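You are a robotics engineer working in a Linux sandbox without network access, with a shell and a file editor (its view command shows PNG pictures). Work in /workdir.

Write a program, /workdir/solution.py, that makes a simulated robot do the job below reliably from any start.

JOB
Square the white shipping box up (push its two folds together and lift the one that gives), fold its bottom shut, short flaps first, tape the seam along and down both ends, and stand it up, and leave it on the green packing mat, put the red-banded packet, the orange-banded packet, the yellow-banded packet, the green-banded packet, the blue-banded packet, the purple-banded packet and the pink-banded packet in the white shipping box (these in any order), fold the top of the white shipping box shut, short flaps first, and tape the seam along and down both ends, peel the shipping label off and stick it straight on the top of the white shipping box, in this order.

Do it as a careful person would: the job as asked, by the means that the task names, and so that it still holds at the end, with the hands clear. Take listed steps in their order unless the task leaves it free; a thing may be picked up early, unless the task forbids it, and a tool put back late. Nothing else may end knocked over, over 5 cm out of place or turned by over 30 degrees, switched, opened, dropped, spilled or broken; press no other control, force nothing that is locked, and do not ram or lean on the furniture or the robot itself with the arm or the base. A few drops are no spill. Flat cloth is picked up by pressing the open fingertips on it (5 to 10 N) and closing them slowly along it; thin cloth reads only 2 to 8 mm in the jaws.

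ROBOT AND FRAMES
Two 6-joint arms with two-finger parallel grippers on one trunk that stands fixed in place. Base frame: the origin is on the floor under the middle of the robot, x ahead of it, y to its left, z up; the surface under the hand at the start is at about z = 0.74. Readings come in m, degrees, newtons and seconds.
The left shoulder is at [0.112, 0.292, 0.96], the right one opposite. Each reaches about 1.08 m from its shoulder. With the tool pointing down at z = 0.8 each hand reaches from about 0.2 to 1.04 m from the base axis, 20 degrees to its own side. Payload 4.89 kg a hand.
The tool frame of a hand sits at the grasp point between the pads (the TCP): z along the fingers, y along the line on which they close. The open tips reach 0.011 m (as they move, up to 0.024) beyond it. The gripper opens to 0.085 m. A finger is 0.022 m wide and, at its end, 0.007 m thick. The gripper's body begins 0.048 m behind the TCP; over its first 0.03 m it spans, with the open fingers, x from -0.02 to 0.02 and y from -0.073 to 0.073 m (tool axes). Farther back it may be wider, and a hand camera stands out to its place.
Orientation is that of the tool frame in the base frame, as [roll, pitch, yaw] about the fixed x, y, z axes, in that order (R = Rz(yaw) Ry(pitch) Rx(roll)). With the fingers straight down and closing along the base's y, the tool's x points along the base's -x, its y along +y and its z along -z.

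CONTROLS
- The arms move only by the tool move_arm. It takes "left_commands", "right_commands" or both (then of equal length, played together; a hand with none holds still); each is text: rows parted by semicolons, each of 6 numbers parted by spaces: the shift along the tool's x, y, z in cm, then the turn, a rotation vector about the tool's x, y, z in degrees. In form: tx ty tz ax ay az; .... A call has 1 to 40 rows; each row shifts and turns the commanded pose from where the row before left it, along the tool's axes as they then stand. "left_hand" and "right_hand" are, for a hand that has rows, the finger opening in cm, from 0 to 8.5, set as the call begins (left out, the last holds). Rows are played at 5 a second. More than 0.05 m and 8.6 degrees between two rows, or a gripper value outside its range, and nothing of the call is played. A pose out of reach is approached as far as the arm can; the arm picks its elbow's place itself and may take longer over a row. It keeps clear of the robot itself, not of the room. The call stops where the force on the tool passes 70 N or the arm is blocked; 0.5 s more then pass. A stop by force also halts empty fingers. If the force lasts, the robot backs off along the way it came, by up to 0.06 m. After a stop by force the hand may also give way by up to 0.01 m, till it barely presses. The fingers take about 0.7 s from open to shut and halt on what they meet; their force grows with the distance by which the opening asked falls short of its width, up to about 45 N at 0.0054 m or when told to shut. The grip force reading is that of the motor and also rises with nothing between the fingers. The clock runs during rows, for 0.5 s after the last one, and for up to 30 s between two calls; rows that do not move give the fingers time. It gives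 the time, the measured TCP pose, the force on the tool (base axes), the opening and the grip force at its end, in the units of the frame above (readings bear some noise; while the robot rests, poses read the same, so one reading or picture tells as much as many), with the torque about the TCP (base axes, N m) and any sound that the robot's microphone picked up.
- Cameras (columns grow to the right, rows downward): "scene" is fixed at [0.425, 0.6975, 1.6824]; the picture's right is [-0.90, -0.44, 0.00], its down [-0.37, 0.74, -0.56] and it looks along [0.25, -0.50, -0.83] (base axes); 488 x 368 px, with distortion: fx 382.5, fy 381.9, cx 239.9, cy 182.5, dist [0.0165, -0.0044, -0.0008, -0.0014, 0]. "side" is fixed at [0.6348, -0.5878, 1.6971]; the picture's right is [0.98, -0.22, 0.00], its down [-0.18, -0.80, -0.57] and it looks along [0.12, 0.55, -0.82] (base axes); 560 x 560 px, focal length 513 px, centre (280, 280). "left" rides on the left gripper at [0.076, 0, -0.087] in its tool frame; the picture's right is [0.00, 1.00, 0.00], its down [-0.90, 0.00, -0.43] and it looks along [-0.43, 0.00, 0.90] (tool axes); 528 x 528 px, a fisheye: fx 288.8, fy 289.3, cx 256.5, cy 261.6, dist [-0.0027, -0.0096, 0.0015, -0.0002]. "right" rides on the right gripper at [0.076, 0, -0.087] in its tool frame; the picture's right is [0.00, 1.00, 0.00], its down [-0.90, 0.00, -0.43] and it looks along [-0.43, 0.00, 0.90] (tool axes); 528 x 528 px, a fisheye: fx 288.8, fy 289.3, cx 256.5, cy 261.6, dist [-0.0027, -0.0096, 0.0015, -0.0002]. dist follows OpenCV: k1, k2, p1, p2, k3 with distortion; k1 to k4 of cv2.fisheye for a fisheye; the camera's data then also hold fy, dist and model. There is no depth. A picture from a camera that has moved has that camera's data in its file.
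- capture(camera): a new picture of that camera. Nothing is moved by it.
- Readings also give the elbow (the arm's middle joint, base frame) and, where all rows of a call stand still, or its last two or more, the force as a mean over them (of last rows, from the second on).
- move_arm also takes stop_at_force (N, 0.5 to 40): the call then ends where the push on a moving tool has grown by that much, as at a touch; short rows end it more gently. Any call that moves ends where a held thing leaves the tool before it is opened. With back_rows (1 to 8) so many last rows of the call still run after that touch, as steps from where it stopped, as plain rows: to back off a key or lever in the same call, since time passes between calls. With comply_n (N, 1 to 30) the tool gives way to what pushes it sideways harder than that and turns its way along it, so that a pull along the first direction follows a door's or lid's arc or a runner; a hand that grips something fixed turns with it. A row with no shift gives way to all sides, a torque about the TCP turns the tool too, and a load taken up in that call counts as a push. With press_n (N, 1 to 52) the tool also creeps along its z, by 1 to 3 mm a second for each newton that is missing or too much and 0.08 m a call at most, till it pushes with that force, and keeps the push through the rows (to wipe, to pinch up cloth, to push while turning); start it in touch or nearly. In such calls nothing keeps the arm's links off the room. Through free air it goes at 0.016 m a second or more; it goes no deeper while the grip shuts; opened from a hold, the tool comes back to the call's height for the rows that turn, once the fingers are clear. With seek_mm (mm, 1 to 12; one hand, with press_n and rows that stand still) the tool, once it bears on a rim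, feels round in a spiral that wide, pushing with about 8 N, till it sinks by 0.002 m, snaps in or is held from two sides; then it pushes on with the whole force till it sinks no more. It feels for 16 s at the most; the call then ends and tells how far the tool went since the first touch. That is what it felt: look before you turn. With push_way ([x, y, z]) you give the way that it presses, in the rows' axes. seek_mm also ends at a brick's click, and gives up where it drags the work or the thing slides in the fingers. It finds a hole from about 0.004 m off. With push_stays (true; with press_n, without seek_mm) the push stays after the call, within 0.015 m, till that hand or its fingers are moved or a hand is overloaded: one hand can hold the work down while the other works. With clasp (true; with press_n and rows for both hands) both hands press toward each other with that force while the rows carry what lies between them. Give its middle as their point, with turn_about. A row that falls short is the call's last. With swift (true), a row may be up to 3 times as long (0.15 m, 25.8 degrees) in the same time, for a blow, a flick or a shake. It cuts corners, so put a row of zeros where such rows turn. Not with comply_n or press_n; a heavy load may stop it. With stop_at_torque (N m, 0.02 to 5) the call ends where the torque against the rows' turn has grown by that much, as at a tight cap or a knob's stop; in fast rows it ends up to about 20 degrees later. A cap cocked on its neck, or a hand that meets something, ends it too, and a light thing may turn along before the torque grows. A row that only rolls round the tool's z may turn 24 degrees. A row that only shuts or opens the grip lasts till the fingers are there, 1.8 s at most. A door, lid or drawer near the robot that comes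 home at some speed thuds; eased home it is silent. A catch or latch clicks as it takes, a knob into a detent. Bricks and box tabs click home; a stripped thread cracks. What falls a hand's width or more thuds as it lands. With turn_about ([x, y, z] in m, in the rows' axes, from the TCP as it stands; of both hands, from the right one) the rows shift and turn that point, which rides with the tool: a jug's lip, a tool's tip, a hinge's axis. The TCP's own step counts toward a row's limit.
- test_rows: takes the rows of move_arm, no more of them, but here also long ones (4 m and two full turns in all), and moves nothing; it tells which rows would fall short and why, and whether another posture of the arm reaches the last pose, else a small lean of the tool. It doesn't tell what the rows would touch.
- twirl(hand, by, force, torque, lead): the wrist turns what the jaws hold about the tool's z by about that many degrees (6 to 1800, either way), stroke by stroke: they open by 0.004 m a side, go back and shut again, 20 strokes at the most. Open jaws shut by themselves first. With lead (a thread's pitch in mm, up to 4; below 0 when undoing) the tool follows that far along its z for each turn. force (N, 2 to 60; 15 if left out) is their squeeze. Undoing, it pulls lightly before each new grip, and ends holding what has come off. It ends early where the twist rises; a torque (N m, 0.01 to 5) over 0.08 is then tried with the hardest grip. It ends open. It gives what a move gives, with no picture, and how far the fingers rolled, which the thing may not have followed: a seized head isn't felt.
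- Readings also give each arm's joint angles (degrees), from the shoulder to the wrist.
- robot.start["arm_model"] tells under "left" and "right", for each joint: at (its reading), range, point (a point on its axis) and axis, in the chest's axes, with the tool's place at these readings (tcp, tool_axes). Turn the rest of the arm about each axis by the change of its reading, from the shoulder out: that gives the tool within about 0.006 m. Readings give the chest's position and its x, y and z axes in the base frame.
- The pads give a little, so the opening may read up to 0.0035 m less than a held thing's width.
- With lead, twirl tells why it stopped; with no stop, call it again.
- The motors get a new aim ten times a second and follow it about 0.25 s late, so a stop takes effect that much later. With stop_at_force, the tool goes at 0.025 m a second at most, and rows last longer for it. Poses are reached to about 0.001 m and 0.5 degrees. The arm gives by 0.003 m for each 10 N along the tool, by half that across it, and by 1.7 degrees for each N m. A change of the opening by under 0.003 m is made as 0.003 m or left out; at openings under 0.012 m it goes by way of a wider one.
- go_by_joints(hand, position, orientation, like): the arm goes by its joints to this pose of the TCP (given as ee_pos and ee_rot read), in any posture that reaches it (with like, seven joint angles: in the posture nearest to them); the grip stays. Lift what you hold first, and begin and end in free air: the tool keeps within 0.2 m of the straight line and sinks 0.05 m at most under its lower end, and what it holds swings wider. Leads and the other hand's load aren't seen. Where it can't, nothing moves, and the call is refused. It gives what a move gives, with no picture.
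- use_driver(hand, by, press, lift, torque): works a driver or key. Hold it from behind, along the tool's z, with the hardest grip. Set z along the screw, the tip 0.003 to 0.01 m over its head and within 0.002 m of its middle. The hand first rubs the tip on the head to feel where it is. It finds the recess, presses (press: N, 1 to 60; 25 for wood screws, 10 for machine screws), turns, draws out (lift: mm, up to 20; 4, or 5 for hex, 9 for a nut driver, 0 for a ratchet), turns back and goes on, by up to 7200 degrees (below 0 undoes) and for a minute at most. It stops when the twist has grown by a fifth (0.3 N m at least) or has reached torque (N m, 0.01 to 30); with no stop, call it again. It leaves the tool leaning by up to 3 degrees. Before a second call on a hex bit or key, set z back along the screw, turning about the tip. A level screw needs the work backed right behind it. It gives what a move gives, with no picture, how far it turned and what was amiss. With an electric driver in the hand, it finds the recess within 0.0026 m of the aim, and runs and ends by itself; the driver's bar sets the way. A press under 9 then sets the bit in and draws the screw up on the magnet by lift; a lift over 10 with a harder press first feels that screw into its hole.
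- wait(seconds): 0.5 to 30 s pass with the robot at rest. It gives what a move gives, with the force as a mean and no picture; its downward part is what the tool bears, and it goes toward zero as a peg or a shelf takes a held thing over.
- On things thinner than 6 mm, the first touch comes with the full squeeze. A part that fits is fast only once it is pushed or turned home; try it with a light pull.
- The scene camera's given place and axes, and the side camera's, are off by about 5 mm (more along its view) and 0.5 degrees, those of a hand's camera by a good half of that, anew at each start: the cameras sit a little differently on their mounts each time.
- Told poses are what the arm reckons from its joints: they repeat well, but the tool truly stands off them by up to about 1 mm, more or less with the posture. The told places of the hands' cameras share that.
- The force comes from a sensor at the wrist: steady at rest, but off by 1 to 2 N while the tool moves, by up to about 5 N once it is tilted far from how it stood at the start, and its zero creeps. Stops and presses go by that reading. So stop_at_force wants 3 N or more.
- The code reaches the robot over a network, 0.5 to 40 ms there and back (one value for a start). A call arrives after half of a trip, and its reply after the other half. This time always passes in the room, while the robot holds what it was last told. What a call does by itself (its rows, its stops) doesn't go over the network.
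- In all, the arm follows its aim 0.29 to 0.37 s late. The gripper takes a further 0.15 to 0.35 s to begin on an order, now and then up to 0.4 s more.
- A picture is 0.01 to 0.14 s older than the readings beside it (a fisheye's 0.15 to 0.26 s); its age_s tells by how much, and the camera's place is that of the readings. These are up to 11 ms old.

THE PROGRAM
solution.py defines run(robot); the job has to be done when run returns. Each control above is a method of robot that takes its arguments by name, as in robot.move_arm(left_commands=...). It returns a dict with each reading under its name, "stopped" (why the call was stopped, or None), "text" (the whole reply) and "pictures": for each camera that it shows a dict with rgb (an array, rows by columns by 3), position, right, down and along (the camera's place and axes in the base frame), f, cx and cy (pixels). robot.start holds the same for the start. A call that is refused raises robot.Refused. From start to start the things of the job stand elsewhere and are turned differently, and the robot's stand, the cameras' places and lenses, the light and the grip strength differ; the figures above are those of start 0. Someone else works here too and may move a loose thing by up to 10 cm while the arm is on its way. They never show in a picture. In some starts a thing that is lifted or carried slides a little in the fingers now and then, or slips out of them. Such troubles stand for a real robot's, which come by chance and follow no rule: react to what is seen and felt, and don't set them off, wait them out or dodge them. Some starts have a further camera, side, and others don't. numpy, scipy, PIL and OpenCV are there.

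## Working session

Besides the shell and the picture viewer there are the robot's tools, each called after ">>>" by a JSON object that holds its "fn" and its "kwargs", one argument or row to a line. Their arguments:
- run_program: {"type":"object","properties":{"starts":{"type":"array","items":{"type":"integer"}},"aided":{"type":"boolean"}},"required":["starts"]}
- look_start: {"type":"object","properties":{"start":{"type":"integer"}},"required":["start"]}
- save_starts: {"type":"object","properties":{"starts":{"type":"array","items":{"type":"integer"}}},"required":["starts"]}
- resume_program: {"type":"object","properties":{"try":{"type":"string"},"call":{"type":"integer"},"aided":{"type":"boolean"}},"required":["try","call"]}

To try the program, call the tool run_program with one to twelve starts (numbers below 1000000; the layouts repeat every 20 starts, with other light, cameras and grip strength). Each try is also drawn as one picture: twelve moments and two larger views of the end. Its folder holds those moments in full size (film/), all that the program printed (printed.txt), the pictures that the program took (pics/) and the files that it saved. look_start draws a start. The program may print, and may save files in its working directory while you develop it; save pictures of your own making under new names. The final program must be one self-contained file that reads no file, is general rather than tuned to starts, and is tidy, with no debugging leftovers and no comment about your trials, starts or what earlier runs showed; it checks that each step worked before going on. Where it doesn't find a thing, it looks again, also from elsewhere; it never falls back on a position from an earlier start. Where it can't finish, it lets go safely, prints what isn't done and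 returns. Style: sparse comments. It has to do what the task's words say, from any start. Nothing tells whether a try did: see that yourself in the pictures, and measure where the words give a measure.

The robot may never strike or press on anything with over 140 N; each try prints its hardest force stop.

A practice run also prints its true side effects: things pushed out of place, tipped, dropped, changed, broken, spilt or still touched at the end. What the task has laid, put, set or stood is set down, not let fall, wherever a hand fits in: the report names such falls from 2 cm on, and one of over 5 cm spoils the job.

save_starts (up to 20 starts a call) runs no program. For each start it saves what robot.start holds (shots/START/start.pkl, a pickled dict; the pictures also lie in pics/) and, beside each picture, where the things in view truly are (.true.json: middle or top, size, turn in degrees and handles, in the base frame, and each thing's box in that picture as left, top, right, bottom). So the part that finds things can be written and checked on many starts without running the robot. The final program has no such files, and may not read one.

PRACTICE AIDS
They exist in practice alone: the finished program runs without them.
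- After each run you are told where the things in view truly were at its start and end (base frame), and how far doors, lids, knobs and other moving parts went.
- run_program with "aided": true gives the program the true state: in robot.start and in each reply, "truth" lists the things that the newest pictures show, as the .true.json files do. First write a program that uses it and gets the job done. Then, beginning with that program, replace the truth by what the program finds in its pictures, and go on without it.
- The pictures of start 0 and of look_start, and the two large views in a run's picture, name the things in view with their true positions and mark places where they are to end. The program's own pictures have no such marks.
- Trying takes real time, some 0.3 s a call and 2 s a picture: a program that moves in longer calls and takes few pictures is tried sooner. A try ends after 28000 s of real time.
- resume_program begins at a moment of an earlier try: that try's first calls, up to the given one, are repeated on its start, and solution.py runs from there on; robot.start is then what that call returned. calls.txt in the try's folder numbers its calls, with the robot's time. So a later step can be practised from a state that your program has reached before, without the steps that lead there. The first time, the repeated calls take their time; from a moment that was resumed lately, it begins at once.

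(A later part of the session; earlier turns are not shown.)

```bash
cd /workdir && wc -l src/*.py && cat solution.py && ls
```

```text
  148 src/a_geometry.py
  151 src/b_arms.py
  166 src/c_views.py
  226 src/d_eyes.py
  131 src/e_box.py
  131 src/f_tape.py
   86 src/g_packets.py
   51 src/h_label.py
  230 src/z_job.py
 1320 total
import sys; sys.path.insert(0,'/workdir/dev')
from watch import run
dev
final.py
pics
runs
shots
solution.py
src
start0
v
```

```bash
cd /workdir && cat src/a_geometry.py src/b_arms.py
```

```text
import re
from itertools import product

import cv2
import numpy as np
from scipy.optimize import least_squares
from scipy.spatial.transform import Rotation

X, Y, Z = np.eye(3)
SIDE = {'left': 1, 'right': -1}
TABLE = 0.74
CLEAR = TABLE + 0.27

# The box, from the middle of its walls: half length, half width, half height, height of the shut face.
HALF_L, HALF_W, HALF_H, LID = 0.1335, 0.0885, 0.0505, 0.0525
FLAP = 0.086
OPEN_END = HALF_H + FLAP
FLAT_HALF = 0.217

# The tape gun as it lies: origin in its handle, x toward its head, z up.
ROLLER, ROLLER_RADIUS = np.array([0.2325, -0.0355, 0]), 0.012
ROLL, ROLL_RADIUS = np.array([0.125, 0.026, 0.024]), 0.055
GUN_HEIGHT = 0.029


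class Trouble(Exception):
    """A step has failed."""


# ---------------------------------------------------------------- geometry

def sin(deg):
    return np.sin(np.radians(deg))


def cos(deg):
    return np.cos(np.radians(deg))


def wrap(deg, period=360):
    return (deg + period / 2) % period - period / 2


def unit(v):
    v = np.asarray(v, float)
    return v / np.linalg.norm(v, axis=-1, keepdims=True)


def rot(axis, deg):
    return cv2.Rodrigues(unit(axis) * np.radians(deg))[0]


def frame(p=(0, 0, 0), R=np.eye(3)):
    M = np.eye(4)
    M[:3, :3], M[:3, 3] = R, p
    return M


def planar(x, y, z, yaw):
    return frame([x, y, z], rot(Z, yaw))


def yaw_of(M):
    return np.degrees(np.arctan2(M[1, 0], M[0, 0]))


def inv(M):
    return frame(-M[:3, :3].T @ M[:3, 3], M[:3, :3].T)


def apply(M, points):
    return np.asarray(points, float) @ M[:3, :3].T + M[:3, 3]


def shifted(M, by):
    return frame(by) @ M


def turn_between(A, B):
    return Rotation.from_matrix(A[:3, :3].T @ B[:3, :3]).as_rotvec(degrees=True)


def gap(A, B):
    return np.linalg.norm(A[:3, 3] - B[:3, 3]), np.linalg.norm(turn_between(A, B))


def tool(p, z, x):
    z = unit(z)
    y = unit(np.cross(z, x))
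    return frame(p, np.c_[np.cross(y, z), y, z])


def fingertips(p, z, x, opening=0.0):
    """Tool pose that puts the middle of the fingertips at p."""
    return tool(np.asarray(p, float) - (0.024 - 0.013 * (opening / 0.085) ** 2.2) * unit(z), z, x)


def touching(p, normal, z, x, out=0.0):
    """Tool pose whose shut fingertips touch a surface at p with their leading edge."""
    R = tool(p, z, x)[:3, :3]
    return fingertips(p + normal * (out + np.abs(normal @ R) @ [0.011, 0.007, 0]), z, x)


def wrist(hand, p, z):
    """The arm's stretch (1 when straight) and its wrist's axes for a tool at p along z."""
    c = p - 0.242 * z - [0.06, 0.42 * SIDE[hand], 0.96]
    heading = np.arctan2(c[1], c[0]) + SIDE[hand] * np.arcsin(min(1, 0.126 / np.hypot(c[0], c[1])))
    across = np.array([-np.sin(heading), np.cos(heading), 0])
    bend = unit(np.cross(z, across))
    joint = c - 0.1 * bend + 0.126 * SIDE[hand] * across
    return np.linalg.norm(joint) / 0.817, bend, across


def roll_of(hand, P):
    """The last joint's angle at tool pose P."""
    z, x = P[:3, 2], P[:3, 0]
    zero = -wrist(hand, P[:3, 3], z)[1]
    return np.degrees(np.arctan2(np.cross(zero, x) @ z, zero @ x))


def in_reach(hand, P):
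    stretch, _, across = wrist(hand, P[:3, 3], P[:3, 2])
    return 0.25 < stretch < 0.985 and abs(roll_of(hand, P)) < 173 and abs(across @ P[:3, 2]) < 0.95


def within_reach(hand, P):
    """P, drawn toward the shoulder as far as the arm's length requires."""
    inward = unit([0.06 - P[0, 3], 0.42 * SIDE[hand] - P[1, 3], 0])
    while wrist(hand, P[:3, 3], P[:3, 2])[0] > 0.975:
        P = shifted(P, 0.005 * inward)
    return P


def raised(hand, P, height):
    return within_reach(hand, shifted(P, (height - P[2, 3]) * Z)) if P[2, 3] < height else P


def blend(hand, A, B, s):
    """A pose between A and B; wide turns go the way that the last joint can."""
    p = A[:3, 3] + s * (B[:3, 3] - A[:3, 3])
    turn = turn_between(A, B)
    if np.linalg.norm(turn) < 30:
        return frame(p, A[:3, :3] @ cv2.Rodrigues(np.radians(turn) * s)[0])
    z = unit(A[:3, 2] + s * (B[:3, 2] - A[:3, 2]))
    roll = roll_of(hand, A) + s * (roll_of(hand, B) - roll_of(hand, A))
    return tool(p, z, rot(z, roll) @ -wrist(hand, p, z)[1])


# ---------------------------------------------------------------- arms

class Arms:
    def __init__(self, robot):
        self.robot = robot
        self.reply = robot.start
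        self.aim = {hand: self.pose(hand) for hand in SIDE}

    def pose(self, hand):
        R = Rotation.from_euler('xyz', self.reply[hand + '_ee_rot'], degrees=True).as_matrix()
        return frame(self.reply[hand + '_ee_pos'], R)

    def force(self, hand):
        return np.array(self.reply[hand + '_wrist_force'])

    def opening(self, hand):
        return self.reply[hand + '_gripper_width']

    def holds(self, hand):
        return self.reply[hand + '_grip_force'] > 8 and self.opening(hand) > 0.012

    def wait(self, seconds):
        self.reply = self.robot.wait(seconds=seconds)

    def rows(self, ways, step, turn):
        last = {hand: self.aim[hand] for hand in ways}
        rows = []
        for i in range(max(map(len, ways.values()))):
            goal = {hand: way[min(i, len(way) - 1)] for hand, way in ways.items()}
            if rows and all(np.allclose(last[hand], goal[hand]) for hand in ways):
                continue
            count = 1
            while True:
                part = [{hand: blend(hand, last[hand], goal[hand], k / count) for hand in ways}
                        for k in range(count + 1)]
                excess = max(np.max(np.divide(gap(a[hand], b[hand]), (step, turn)))
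                             for a, b in zip(part, part[1:]) for hand in ways)
                if excess <= 1.001:
                    break
                count = max(count + 1, int(np.ceil(count * excess - 0.001)))
            rows += part[1:]
            last = goal
        return rows

    def text(self, hand, rows):
        poses = [self.aim[hand]] + [row[hand] for row in rows]
        return ';'.join(' '.join('%.4f' % v for v in (*(inv(a) @ b)[:3, 3] * 100, *turn_between(a, b)))
                        for a, b in zip(poses, poses[1:]))

    def move(self, ways, step=0.04, turn=7.5, grip=None, still=0, touch=None, carrying=False):
        """Play the hands together through their waypoints. True if a touch of that many newtons ended it."""
        ways = {hand: [way] if isinstance(way, np.ndarray) else list(way) for hand, way in ways.items()}
        rows = self.rows(ways, step, turn)
        rows += rows[-1:] * still
        while rows:
            part = rows[:40]
            call = {hand + '_commands': self.text(hand, part) for hand in ways}
            call.update({hand + '_hand': 100 * grip for hand in ways if grip is not None})
            if touch:
                call['stop_at_force'] = touch
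            try:
                self.reply = self.robot.move_arm(**call)
            except self.robot.Refused as refusal:
                raise Trouble(str(refusal)) from refusal
            stopped = self.reply['stopped']
            short = 'out of reach' in self.reply['text']
            for hand in ways:
                self.aim[hand] = self.pose(hand) if stopped or short else part[-1][hand]
            if stopped and 'held thing' in stopped:
                if carrying:
                    raise Trouble('the load slipped out of the fingers')
                row = int(re.search(r'row (\d+)', stopped).group(1))
                rows = self.rows({hand: [r[hand] for r in rows[row - 1:]] for hand in ways}, step, turn)
            elif stopped and touch and 'blocked' not in stopped:
                return True
            elif stopped:
                raise Trouble(stopped)
            elif short and any(gap(self.aim[hand], part[-1][hand])[0] > 0.004 for hand in ways):
                trace([line[:300] for line in self.reply['text'].split('\n') if 'reach' in line or 'right_joint' in line])
                raise Trouble('a pose is out of reach')
            else:
                rows = rows[40:]
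        return False

    def go(self, hand, way, **options):
        return self.move({hand: way}, **options)

    def shift(self, hands, by, **options):
        return self.move({hand: shifted(self.aim[hand], by) for hand in hands}, **options)

    def grip(self, hand, opening):
        self.go(hand, self.aim[hand], grip=opening, still=5)

    def press(self, hand, way, force, give, idle, reach):
        """Advance along way until the push against it has grown from idle to force; give is in m per newton."""
        gone = 0.0
        for _ in range(12):
            missing = force - (idle - self.force(hand)) @ unit(way)
            if abs(missing) < max(0.9, 0.1 * force):
                break
            stride = np.clip(missing * give, -0.006, 0.006)
            if gone + stride > reach:
                trace('press', gone, missing, idle, self.force(hand))
                raise Trouble('the %s hand met nothing to press on' % hand)
            gone += stride
            self.shift([hand], unit(way) * stride, still=3)
        trace('pressed', hand, gone, force - missing, self.aim[hand][:3, 3])
        return gone

    def fly(self, ways, **options):
        """A move that ends at rest in free air, where the readings put right what adding up rows gets wrong."""
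        self.move(ways, still=3, **options)
        self.aim.update({hand: self.pose(hand) for hand in ways})

    def travel(self, goals, **options):
        """Hands that are low rise first, and come down last."""
        self.fly({hand: [raised(hand, self.aim[hand], CLEAR), raised(hand, goal, CLEAR), goal]
                  for hand, goal in goals.items()}, **options)

    def lower(self, goals, touch, step=0.005, **options):
        """A guarded move. True if it got there; a touch counts only when it comes again at the same place."""
        def left():
            return max(gap(self.aim[hand], goal)[0] for hand, goal in goals.items())

        best = np.inf
        while self.move(goals, step=step, touch=touch, **options):
            if left() > best - 0.003:
                return False
            best = left()
        return True

    def descend(self, goals, touch=10):
        if not self.lower(goals, touch, still=2):
            raise Trouble('a hand met something on its way down')

    def back_off(self):
        """Low hands draw back and rise together."""
        ways = {hand: [P @ frame(-0.015 * Z), within_reach(hand, shifted(P @ frame(-0.015 * Z), 0.13 * Z))]
                for hand, P in self.aim.items() if P[2, 3] < TABLE + 0.32}
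        if ways:
            self.move(ways, step=0.015)

    @staticmethod
    def rest_pose(hand):
        return tool([0.48, 0.42 * SIDE[hand], 1.1], -Z, -X)

    def rest(self, hands=SIDE, grip=None):
        if grip or any(gap(self.aim[hand], self.rest_pose(hand))[0] > 0.01 for hand in hands):
            self.travel({hand: self.rest_pose(hand) for hand in hands}, grip=grip)
```

```bash
cd /workdir && cat src/c_views.py src/d_eyes.py
```

```text
# ---------------------------------------------------------------- pictures

CAMERA = frame([0.076, 0, -0.087], rot(Y, -25.5) @ rot(Z, 90))


def looking(hand, eye, target, up):
    """Tool pose whose camera looks from eye at target, or from as near to eye as the arm reaches."""
    eye = np.array(eye, float)
    for _ in range(4):
        z = unit(target - eye)
        x = unit(np.cross(z, up))
        pose = frame(eye, np.c_[x, np.cross(z, x), z]) @ inv(CAMERA)
        eye += (within_reach(hand, pose) - pose)[:3, 3]
    return within_reach(hand, pose)


def above(value, limit, width):
    """A soft test, from -1 to 1."""
    return np.clip((value - limit) / width, -1, 1)


class View:
    """A picture of a hand's fisheye camera, straightened, with the box's white as (1, 1, 1)."""
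    FOCAL, HALF = 260, 350

    def __init__(self, picture, white, opening):
        self.eye = np.array(picture['position'])
        self.axes = Rotation.from_matrix(np.c_[picture['right'], picture['down'], picture['along']]).as_matrix()
        v, u = np.mgrid[-self.HALF:self.HALF, -self.HALF:self.HALF] / self.FOCAL
        self.rays = np.dstack([u, v, np.ones_like(u)]) @ self.axes.T
        off = np.hypot(u, v) + 1e-9
        angle = np.arctan(off)
        bend = angle * np.polyval([*picture['dist'][::-1], 1], angle ** 2) / off
        u, v = u * bend, v * bend
        column, row = np.float32([u * picture['f'] + picture['cx'], v * picture['fy'] + picture['cy']])
        beside_tips = abs(u) - 4.2 * opening
        fingers = v > np.interp(beside_tips, [-0.17, -0.12, 0.13, 0.22], [0.55, 0.09, 0.09, 0.27])
        edge = len(picture['rgb']) - 2
        self.seen = ~fingers & (angle < 0.93) & (np.minimum(column, row) > 1) & (np.maximum(column, row) < edge)
        rgb = cv2.GaussianBlur(np.float32(picture['rgb'] / white), (0, 0), 0.7)
        self.rgb = cv2.remap(rgb, column, row, cv2.INTER_LINEAR)
        self.hue, self.saturation, self.value = cv2.split(cv2.cvtColor(self.rgb, cv2.COLOR_RGB2HSV))

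    def pixels(self, points):
        q = (points - self.eye) @ self.axes
        return q[..., :2] / np.maximum(q[..., 2:], 0.01) * self.FOCAL + self.HALF

    def on(self, plane, where=slice(None)):
        """Where the pixels' rays meet a plane, in its own x and y."""
        eye, rays = apply(inv(plane), self.eye), self.rays[where] @ plane[:3, :3]
        return eye[:2] + rays[..., :2] * eye[2] / np.maximum(-rays[..., 2:], 1e-3)

    def tint(self, hue, spread, saturation):
        """Above zero where the picture has that colour."""
        near = above(spread, abs(wrap(self.hue - hue)), 4)
        return np.minimum.reduce([near, above(self.saturation, saturation, 0.07), above(self.value, 0.1, 0.03)])

    def cover(self, shape, pose):
        mask = np.zeros(self.seen.shape, np.uint8)
        for part in shape:
            hull = cv2.convexHull(np.int32(self.pixels(apply(pose, part)) * 16))
            cv2.fillConvexPoly(mask, hull, 1, cv2.LINE_8, 4)
        return mask

    def rim(self, mask):
        """The rows and columns of the outline of a mask's largest patch, as far as it is in sight."""
        contours = cv2.findContours(np.uint8(mask & self.seen), cv2.RETR_EXTERNAL, cv2.CHAIN_APPROX_NONE)[0]
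        if not contours:
            return None
        column, row = cv2.convexHull(max(contours, key=cv2.contourArea))[:, 0].T
        free = cv2.erode(np.uint8(self.seen), np.ones((5, 5)), borderValue=0)[row, column] > 0
        return (row[free], column[free]) if free.sum() > 20 else None

    def blobs(self, mask, plane):
        """The outlines of a mask's patches on a plane, the largest first."""
        contours = cv2.findContours(np.uint8(mask & self.seen), cv2.RETR_EXTERNAL, cv2.CHAIN_APPROX_NONE)[0]
        outlines = [np.float32(self.on(plane, (c[:, 0, 1], c[:, 0, 0]))) for c in contours if len(c) > 12]
        return sorted(outlines, key=cv2.contourArea, reverse=True)


class Evidence:
    """Views with a map each: 1 where the thing shows, -1 where something else does, 0 where one can't tell."""

    def __init__(self, views, judge):
        self.maps = [(view, np.float32(judge(view) * view.seen)) for view in views]

    def score(self, shape, pose):
        return sum(cv2.sumElems(cv2.copyTo(votes, view.cover(shape, pose)))[0] for view, votes in self.maps)

    def contrast(self, shape, pose):
        """From -1 to 1: how well the outline of the shape follows that of the thing."""
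        agreeing = voting = 0
        for view, votes in self.maps:
            mask, brush = view.cover(shape, pose), np.ones((13, 13), np.uint8)
            band = (cv2.dilate(mask, brush) - cv2.erode(mask, brush)) * (2.0 * mask - 1)
            agreeing += np.sum(band * votes)
            voting += np.sum(abs(band * votes))
        return agreeing / (voting + 50)

    def fit(self, shape, guess, span=0.0, turns=(0,), axis=Z):
        """The best pose, sliding across the guess's axis and turning about it: over a grid, then in ever finer steps."""
        def pose(p):
            return guess @ frame(p[0] * X + p[1] * np.cross(axis, X), rot(axis, p[2]))

        def merit(p):
            return self.score(shape, pose(p)) - 8000 * np.hypot(p[0], p[1])

        offsets = np.linspace(-span, span, 2 * int(span / 0.03) + 1)
        best = max((np.array([x, y, turn]) for x in offsets for y in offsets for turn in turns), key=merit)
        top = merit(best)
        steps = (np.array([step for step in np.ndindex(3, 3, 3) if step != (1, 1, 1)]) - 1) * [0.008, 0.008, 4]
        while steps[:, 0].max() > 0.0004:
            before = top
            for step in steps:
                while (tried := merit(best + step)) > top:
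                    best, top = best + step, tried
            if top == before:
                steps /= 2
        return pose(best)


def white_of(picture):
    """The colour of the flat box in the middle of a picture; the table's wood stands in for overexposed channels."""
    middle = picture['rgb'][194:334, 194:334].reshape(-1, 3)
    white = np.median(middle[middle.sum(1) >= np.percentile(middle.sum(1), 70)], axis=0)
    colours = np.float32(picture['rgb']).reshape(-1, 3)
    wood = colours[colours[:, 0] > 1.5 * colours[:, 2] + 10]
    if white.max() > 248 and len(wood):
        by_wood = np.median(wood, axis=0) / [0.66, 0.519, 0.375]
        white = np.where(white > 248, np.maximum(white, by_wood * white[2] / by_wood[2]), white)
    return white


# ---------------------------------------------------------------- shapes, as lists of convex parts

def block(xs, ys, zs):
    return np.array([[x, y, z] for x in xs for y in ys for z in zs])


def standing(depth, short, long):
    """The box with its upper flaps at these angles; depth is from the middle of its walls to the table."""
    parts = [block((-HALF_W, HALF_W), (-HALF_L, HALF_L), (-depth, HALF_H))]
    for turn, out, half, angle in ((0, HALF_W, 0.13, long), (90, HALF_L, 0.085, short)):
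        flap = apply(frame([out, 0, HALF_H], rot(Y, -angle)), block((-0.003, 0), (-half, half), (0, FLAP)))
        parts += [flap @ rot(Z, turn), flap @ rot(Z, turn + 180)]
    return parts


def lying(far):
    return [block((-OPEN_END, far), (-HALF_L, HALF_L), (-HALF_W, HALF_W))]


def placed(shape, x, y, yaw):
    return planar(x, y, TABLE - np.vstack(shape)[:, 2].min(), yaw)


MAT = [block((-0.1725, 0.1725), (-0.235, 0.235), [0])]
FLAT = [block((-OPEN_END, OPEN_END), (-FLAT_HALF, FLAT_HALF), (0, 0.006))]
HUB = np.array([0.1275, 0.028, 0.025])
HUB_RADIUS = 0.0355
HUB_DISC = np.array([HUB_RADIUS * rot(Z, turn)[0] for turn in range(0, 360, 10)])
HANDLE = block((-0.059, 0.068), (-0.0105, 0.0105), (-0.014, 0.015)) - HUB
LABEL = [block((-0.06, 0.06), (-0.046, 0.046), [0])]
LABEL_HEIGHT = TABLE + 0.075


# ---------------------------------------------------------------- finding things

# Hue, its spread and the least saturation of each packet's band.
BANDS = {'red': (2, 12, 0.45), 'orange': (26, 10, 0.6), 'yellow': (52, 12, 0.45), 'green': (143, 25, 0.42),
         'blue': (217, 20, 0.35), 'purple': (268, 22, 0.27), 'pink': (330, 17, 0.2)}
ELSEWHERE = [(0, 0), (-0.1, 0.08), (0.1, -0.08), (-0.1, -0.12), (0.08, 0.12)]


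def pale(view):
    """White card; in the shade it takes on some colour from round about."""
    return above(0.18 + 0.2 * np.maximum(0.55 - view.value, 0), view.saturation, 0.07) * (view.value > 0.17)


def paper(view):
    bright = np.minimum(above(0.16, view.saturation, 0.06), above(view.value, 0.62, 0.15))
    return cv2.morphologyEx(bright, cv2.MORPH_CLOSE, np.ones((9, 9), np.uint8))


def gun_blue(view):
    return view.tint(218, 22, 0.24)


class Eyes:
    def __init__(self, arms):
        self.arms = arms
        self.white = {}
        self.mat = None
        self.camera_error = frame()

    def views(self, hands):
        views = []
        for hand in hands:
            picture = self.arms.robot.capture(camera=hand)['pictures'][hand]
            if self.mat is None:
                self.white[hand] = white_of(picture)
            views.append(View(picture, self.white[hand], self.arms.opening(hand)))
        return views

    def turn_to(self, target, height, spread=0.22, back=0.03, hands=SIDE):
        """The cameras on the target, each from its own side."""
        self.arms.travel({hand: looking(hand, target + [-back, SIDE[hand] * spread, height],
                                        target - SIDE[hand] * 0.2 * spread * Y, SIDE[hand] * Y) for hand in hands},
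                         grip=None if any(map(self.arms.holds, hands)) else 0.085)

    def look_down(self, *stance, hands=SIDE):
        self.turn_to(*stance, hands=hands)
        return self.views(hands)

    def search(self, what, find, target, *stance, hands=SIDE):
        """Look at the target, then round it, till find gives an answer."""
        for x, y in ELSEWHERE:
            found = find(self.look_down(target + [x, y, 0], *stance, hands=hands))
            if found is not None:
                return found
        raise Trouble('%s is nowhere to be seen' % what)

    def on_table(self, view):
        return np.all(abs(view.on(self.mat)) < [0.178, 0.62], axis=-1)

    def box_evidence(self, views):
        """The floor and the leaflet are pale too, so pale counts only with the table behind it."""
        return Evidence(views, lambda view: np.minimum(pale(view), self.on_table(view)))

    def find_mat(self):
        middle = planar(0.77, 0, TABLE, 0)

        def judge(view):
            near = np.all(abs(view.on(middle)) < [0.35, 0.5], axis=-1)
            return near * (np.maximum(view.tint(150, 25, 0.2), 0) - np.maximum(view.tint(30, 20, 0.25), 0))

        def find(views):
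            evidence = Evidence(views, judge)
            mat = evidence.fit(MAT, middle, 0.18)
            return planar(*mat[:3, 3], 0) if evidence.contrast(MAT, mat) > 0.5 else None

        self.mat = self.search('the mat', find, middle[:3, 3], 0.48, 0.22, 0.08)

    def find_box(self, options, hands=SIDE):
        """Of the shapes that the box may have, each with a guess at its pose, the one that it has, and its pose."""
        def find(views):
            evidence = self.box_evidence(views)
            fits = [(shape, evidence.fit(shape, guess, 0.12, (0, -25, 25))) for shape, guess in options]
            shape, pose = max(fits, key=lambda fit: evidence.score(*fit) + 150 * (fit is fits[0]))
            return (shape, pose) if evidence.contrast(shape, pose) > 0.45 else None

        for _ in range(2):
            top = apply(options[0][1], np.vstack(options[0][0]))[:, 2].max()
            target = np.append(options[0][1][:2, 3], top)
            height = np.interp(top - TABLE, [0, 0.19], [0.42, 0.29])
            shape, pose = self.search('the box', find, target, height, hands=hands)
            if shape is options[0][0] and gap(pose, options[0][1])[0] < 0.05:
                break
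            options = [(shape, pose)] + [option for option in options if option[0] is not shape]
        return shape, pose

    def box_is_at(self, shape, box, hands):
        distance, turn = gap(box, self.box_evidence(self.views(hands)).fit(shape, box, 0.06))
        trace('at', distance, turn)
        return distance < 0.015 and turn < 7

    def tape_is_whole(self, box):
        views = self.look_down(box[:3, 3] + 0.03 * Z, 0.2, 0.32)
        for view, side in zip(views, SIDE.values()):
            seam = [[0, side * y, LID] for y in np.arange(0, 0.127, 0.006)]
            end = [[0, side * HALF_L, LID - down] for down in np.arange(0.008, 0.043, 0.006)]
            column, row = np.clip(view.pixels(apply(box, seam + end)).T.round().astype(int), 0, 2 * View.HALF - 1)
            trace('tape', side, ''.join('#' if v >= 0 else '.' for v in view.tint(30, 20, 0.2)[row, column])) if view.tint(30, 20, 0.2)[row, column].min() < 0 else 0
            if view.tint(30, 20, 0.2)[row, column].min() < 0:
                return False
        return True

    def gun_in(self, views):
        plane = planar(*self.mat[:2, 3], TABLE + GUN_HEIGHT + HUB[2], 0)
        evidence = Evidence(views, gun_blue)
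        for outline in views[0].blobs(gun_blue(views[0]) > 0, plane)[:4]:
            centre, radius = cv2.minEnclosingCircle(outline)
            if 0.03 < radius < 0.043 and cv2.contourArea(outline) > 0.0028:
                hub = evidence.fit([HUB_DISC, HANDLE], plane @ frame([*centre, 0]), turns=range(-180, 180, 6))
                if evidence.contrast([HANDLE], hub) > 0.4:
                    return hub @ frame(-HUB)
        return None

    def find_gun(self):
        self.arms.rest(['left'])
        return self.search('the tape gun', self.gun_in, apply(self.mat, [0.02, -0.31, 0.04]), 0.36, 0.04, 0.05, hands=['right'])

    def gun_below(self):
        return self.gun_in(self.views(['right']))

    def hold_on_gun(self):
        """The tool's pose on the gun, which may have sagged or slid between the fingers: from the hub's outline."""
        view, = self.views(['right'])
        tool_pose, pivot = self.arms.pose('right'), frame(GUN_GRASP[:3, 3])

        def held(p):
            return pivot @ frame([p[0], 0, p[1]], rot(Y, -1000 * p[2])) @ inv(pivot) @ GUN_GRASP

        def misfit(p, rim):
            radii = np.linalg.norm(view.on(tool_pose @ inv(held(p)) @ frame(HUB + p[3] * Y), rim), axis=1)
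            return np.append(radii - HUB_RADIUS, 0.3 * p[:2])

        guess = [0, 0, 0.008, 0]
        near = np.linalg.norm(view.on(tool_pose @ inv(held(guess)) @ frame(HUB)), axis=-1) < 0.09
        rim = view.rim(near & (view.rgb[..., 2] > 1.25 * view.rgb[..., 0]))
        if rim is not None:
            fit = least_squares(misfit, guess, args=(rim,), loss='soft_l1', f_scale=0.001, x_scale=0.001)
            trace('hub', fit.x, np.percentile(abs(fit.fun), 80))
            if np.percentile(abs(fit.fun), 80) < 0.002:
                return held(fit.x) @ self.camera_error
        return None

    def calibrate_on_gun(self):
        """The gun is gripped and still lies flat: whatever else the picture says is the camera's error."""
        seen = self.hold_on_gun()
        if seen is not None:
            self.camera_error = self.camera_error @ inv(seen) @ GUN_GRASP

    @staticmethod
    def band_in(view, name, height, allowed):
        """The pose of the packet with that band, lying at that height and at a place that is allowed."""
        for outline in view.blobs(view.tint(*BANDS[name]) > 0, planar(0, 0, height + 0.016, 0))[:6]:
            m = cv2.moments(cv2.convexHull(outline * 1000))
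            place = np.array([m['m10'], m['m01'], 0]) / (1000 * m['m00'] + 1) + height * Z
            if 350 < m['m00'] < 3000 and allowed(place):
                return planar(*place, wrap(np.degrees(np.arctan2(2 * m['mu11'], m['mu20'] - m['mu02'])) / 2 + 90, 180))
        return None

    def packets_in(self, view, names, box):
        def outside(place):
            toward_eye = [place + s * (view.eye - place) for s in np.linspace(0, 0.4, 30)]
            hidden = np.all(abs(apply(inv(box), toward_eye)) < [HALF_W + 0.006, HALF_L + 0.006, OPEN_END], axis=1)
            return not hidden.any() and np.all(abs(place - self.mat[:3, 3] - 0.08 * X) < [0.3, 0.75, 1])

        poses = {name: self.band_in(view, name, TABLE, outside) for name in names}
        return {name: pose for name, pose in poses.items() if pose is not None}

    def find_packets(self, names, box):
        found = {}
        for x, y in ELSEWHERE + [(-0.05, -0.25), (0.08, -0.3)]:
            view, = self.look_down(apply(self.mat, [0.03 + x, 0.37 + y, 0]), 0.44, 0.02, 0.06, hands=['left'])
            found.update(self.packets_in(view, [name for name in names if name not in found], box))
            if len(found) == len(names):
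                break
        return found

    def packet_below(self, name, box):
        return self.packets_in(self.views(['left'])[0], [name], box).get(name)

    def packets_inside(self, box):
        def inside(place):
            return np.all(abs(apply(inv(box), place)[:2]) < [HALF_W, HALF_L])

        view, = self.look_down(box[:3, 3], 0.33, 0.02, 0.0, hands=['left'])
        poses = {name: self.band_in(view, name, box[2, 3] + FLOOR, inside) for name in BANDS}
        return {name: pose for name, pose in poses.items() if pose is not None}

    def label_in(self, views):
        """The label on its feeder, with x pointing away from its free end."""
        plane = planar(*self.mat[:2, 3], LABEL_HEIGHT, 0)
        evidence = Evidence(views, paper)
        for outline in views[0].blobs(evidence.maps[0][1] > 0, plane)[:8]:
            centre, size, _ = cv2.minAreaRect(outline)
            if np.all(abs(np.sort(size) - [0.096, 0.122]) < 0.018):
                label = evidence.fit(LABEL, plane @ frame([*centre, 0]), turns=range(-80, 81, 8))
                if evidence.contrast(LABEL, label) > 0.5:
                    return label
        return None

    def find_label(self):
        self.arms.rest(['left'])
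        return self.search('the label', self.label_in, apply(self.mat, [0.05, -0.47, 0.075]), 0.3, 0.04, 0.08, hands=['right'])

    def label_is_at(self, label):
        view, = self.views(['right'])
        inside = view.cover(LABEL, label).astype(bool) & view.seen
        trace('label share', np.mean(paper(view)[inside] > 0))
        return np.mean(paper(view)[inside] > 0) > 0.75

    def label_is_on(self, spot):
        """Whether the label's print shows there."""
        self.arms.rest(['right'])
        view, = self.look_down(spot[:3, 3], 0.22, 0.04, 0.05, hands=['left'])
        inside = np.all(abs(view.on(spot)) < [0.055, 0.04], axis=-1)
        return np.mean(view.value[inside] < 0.7 * np.median(view.value[inside])) > 0.04
```

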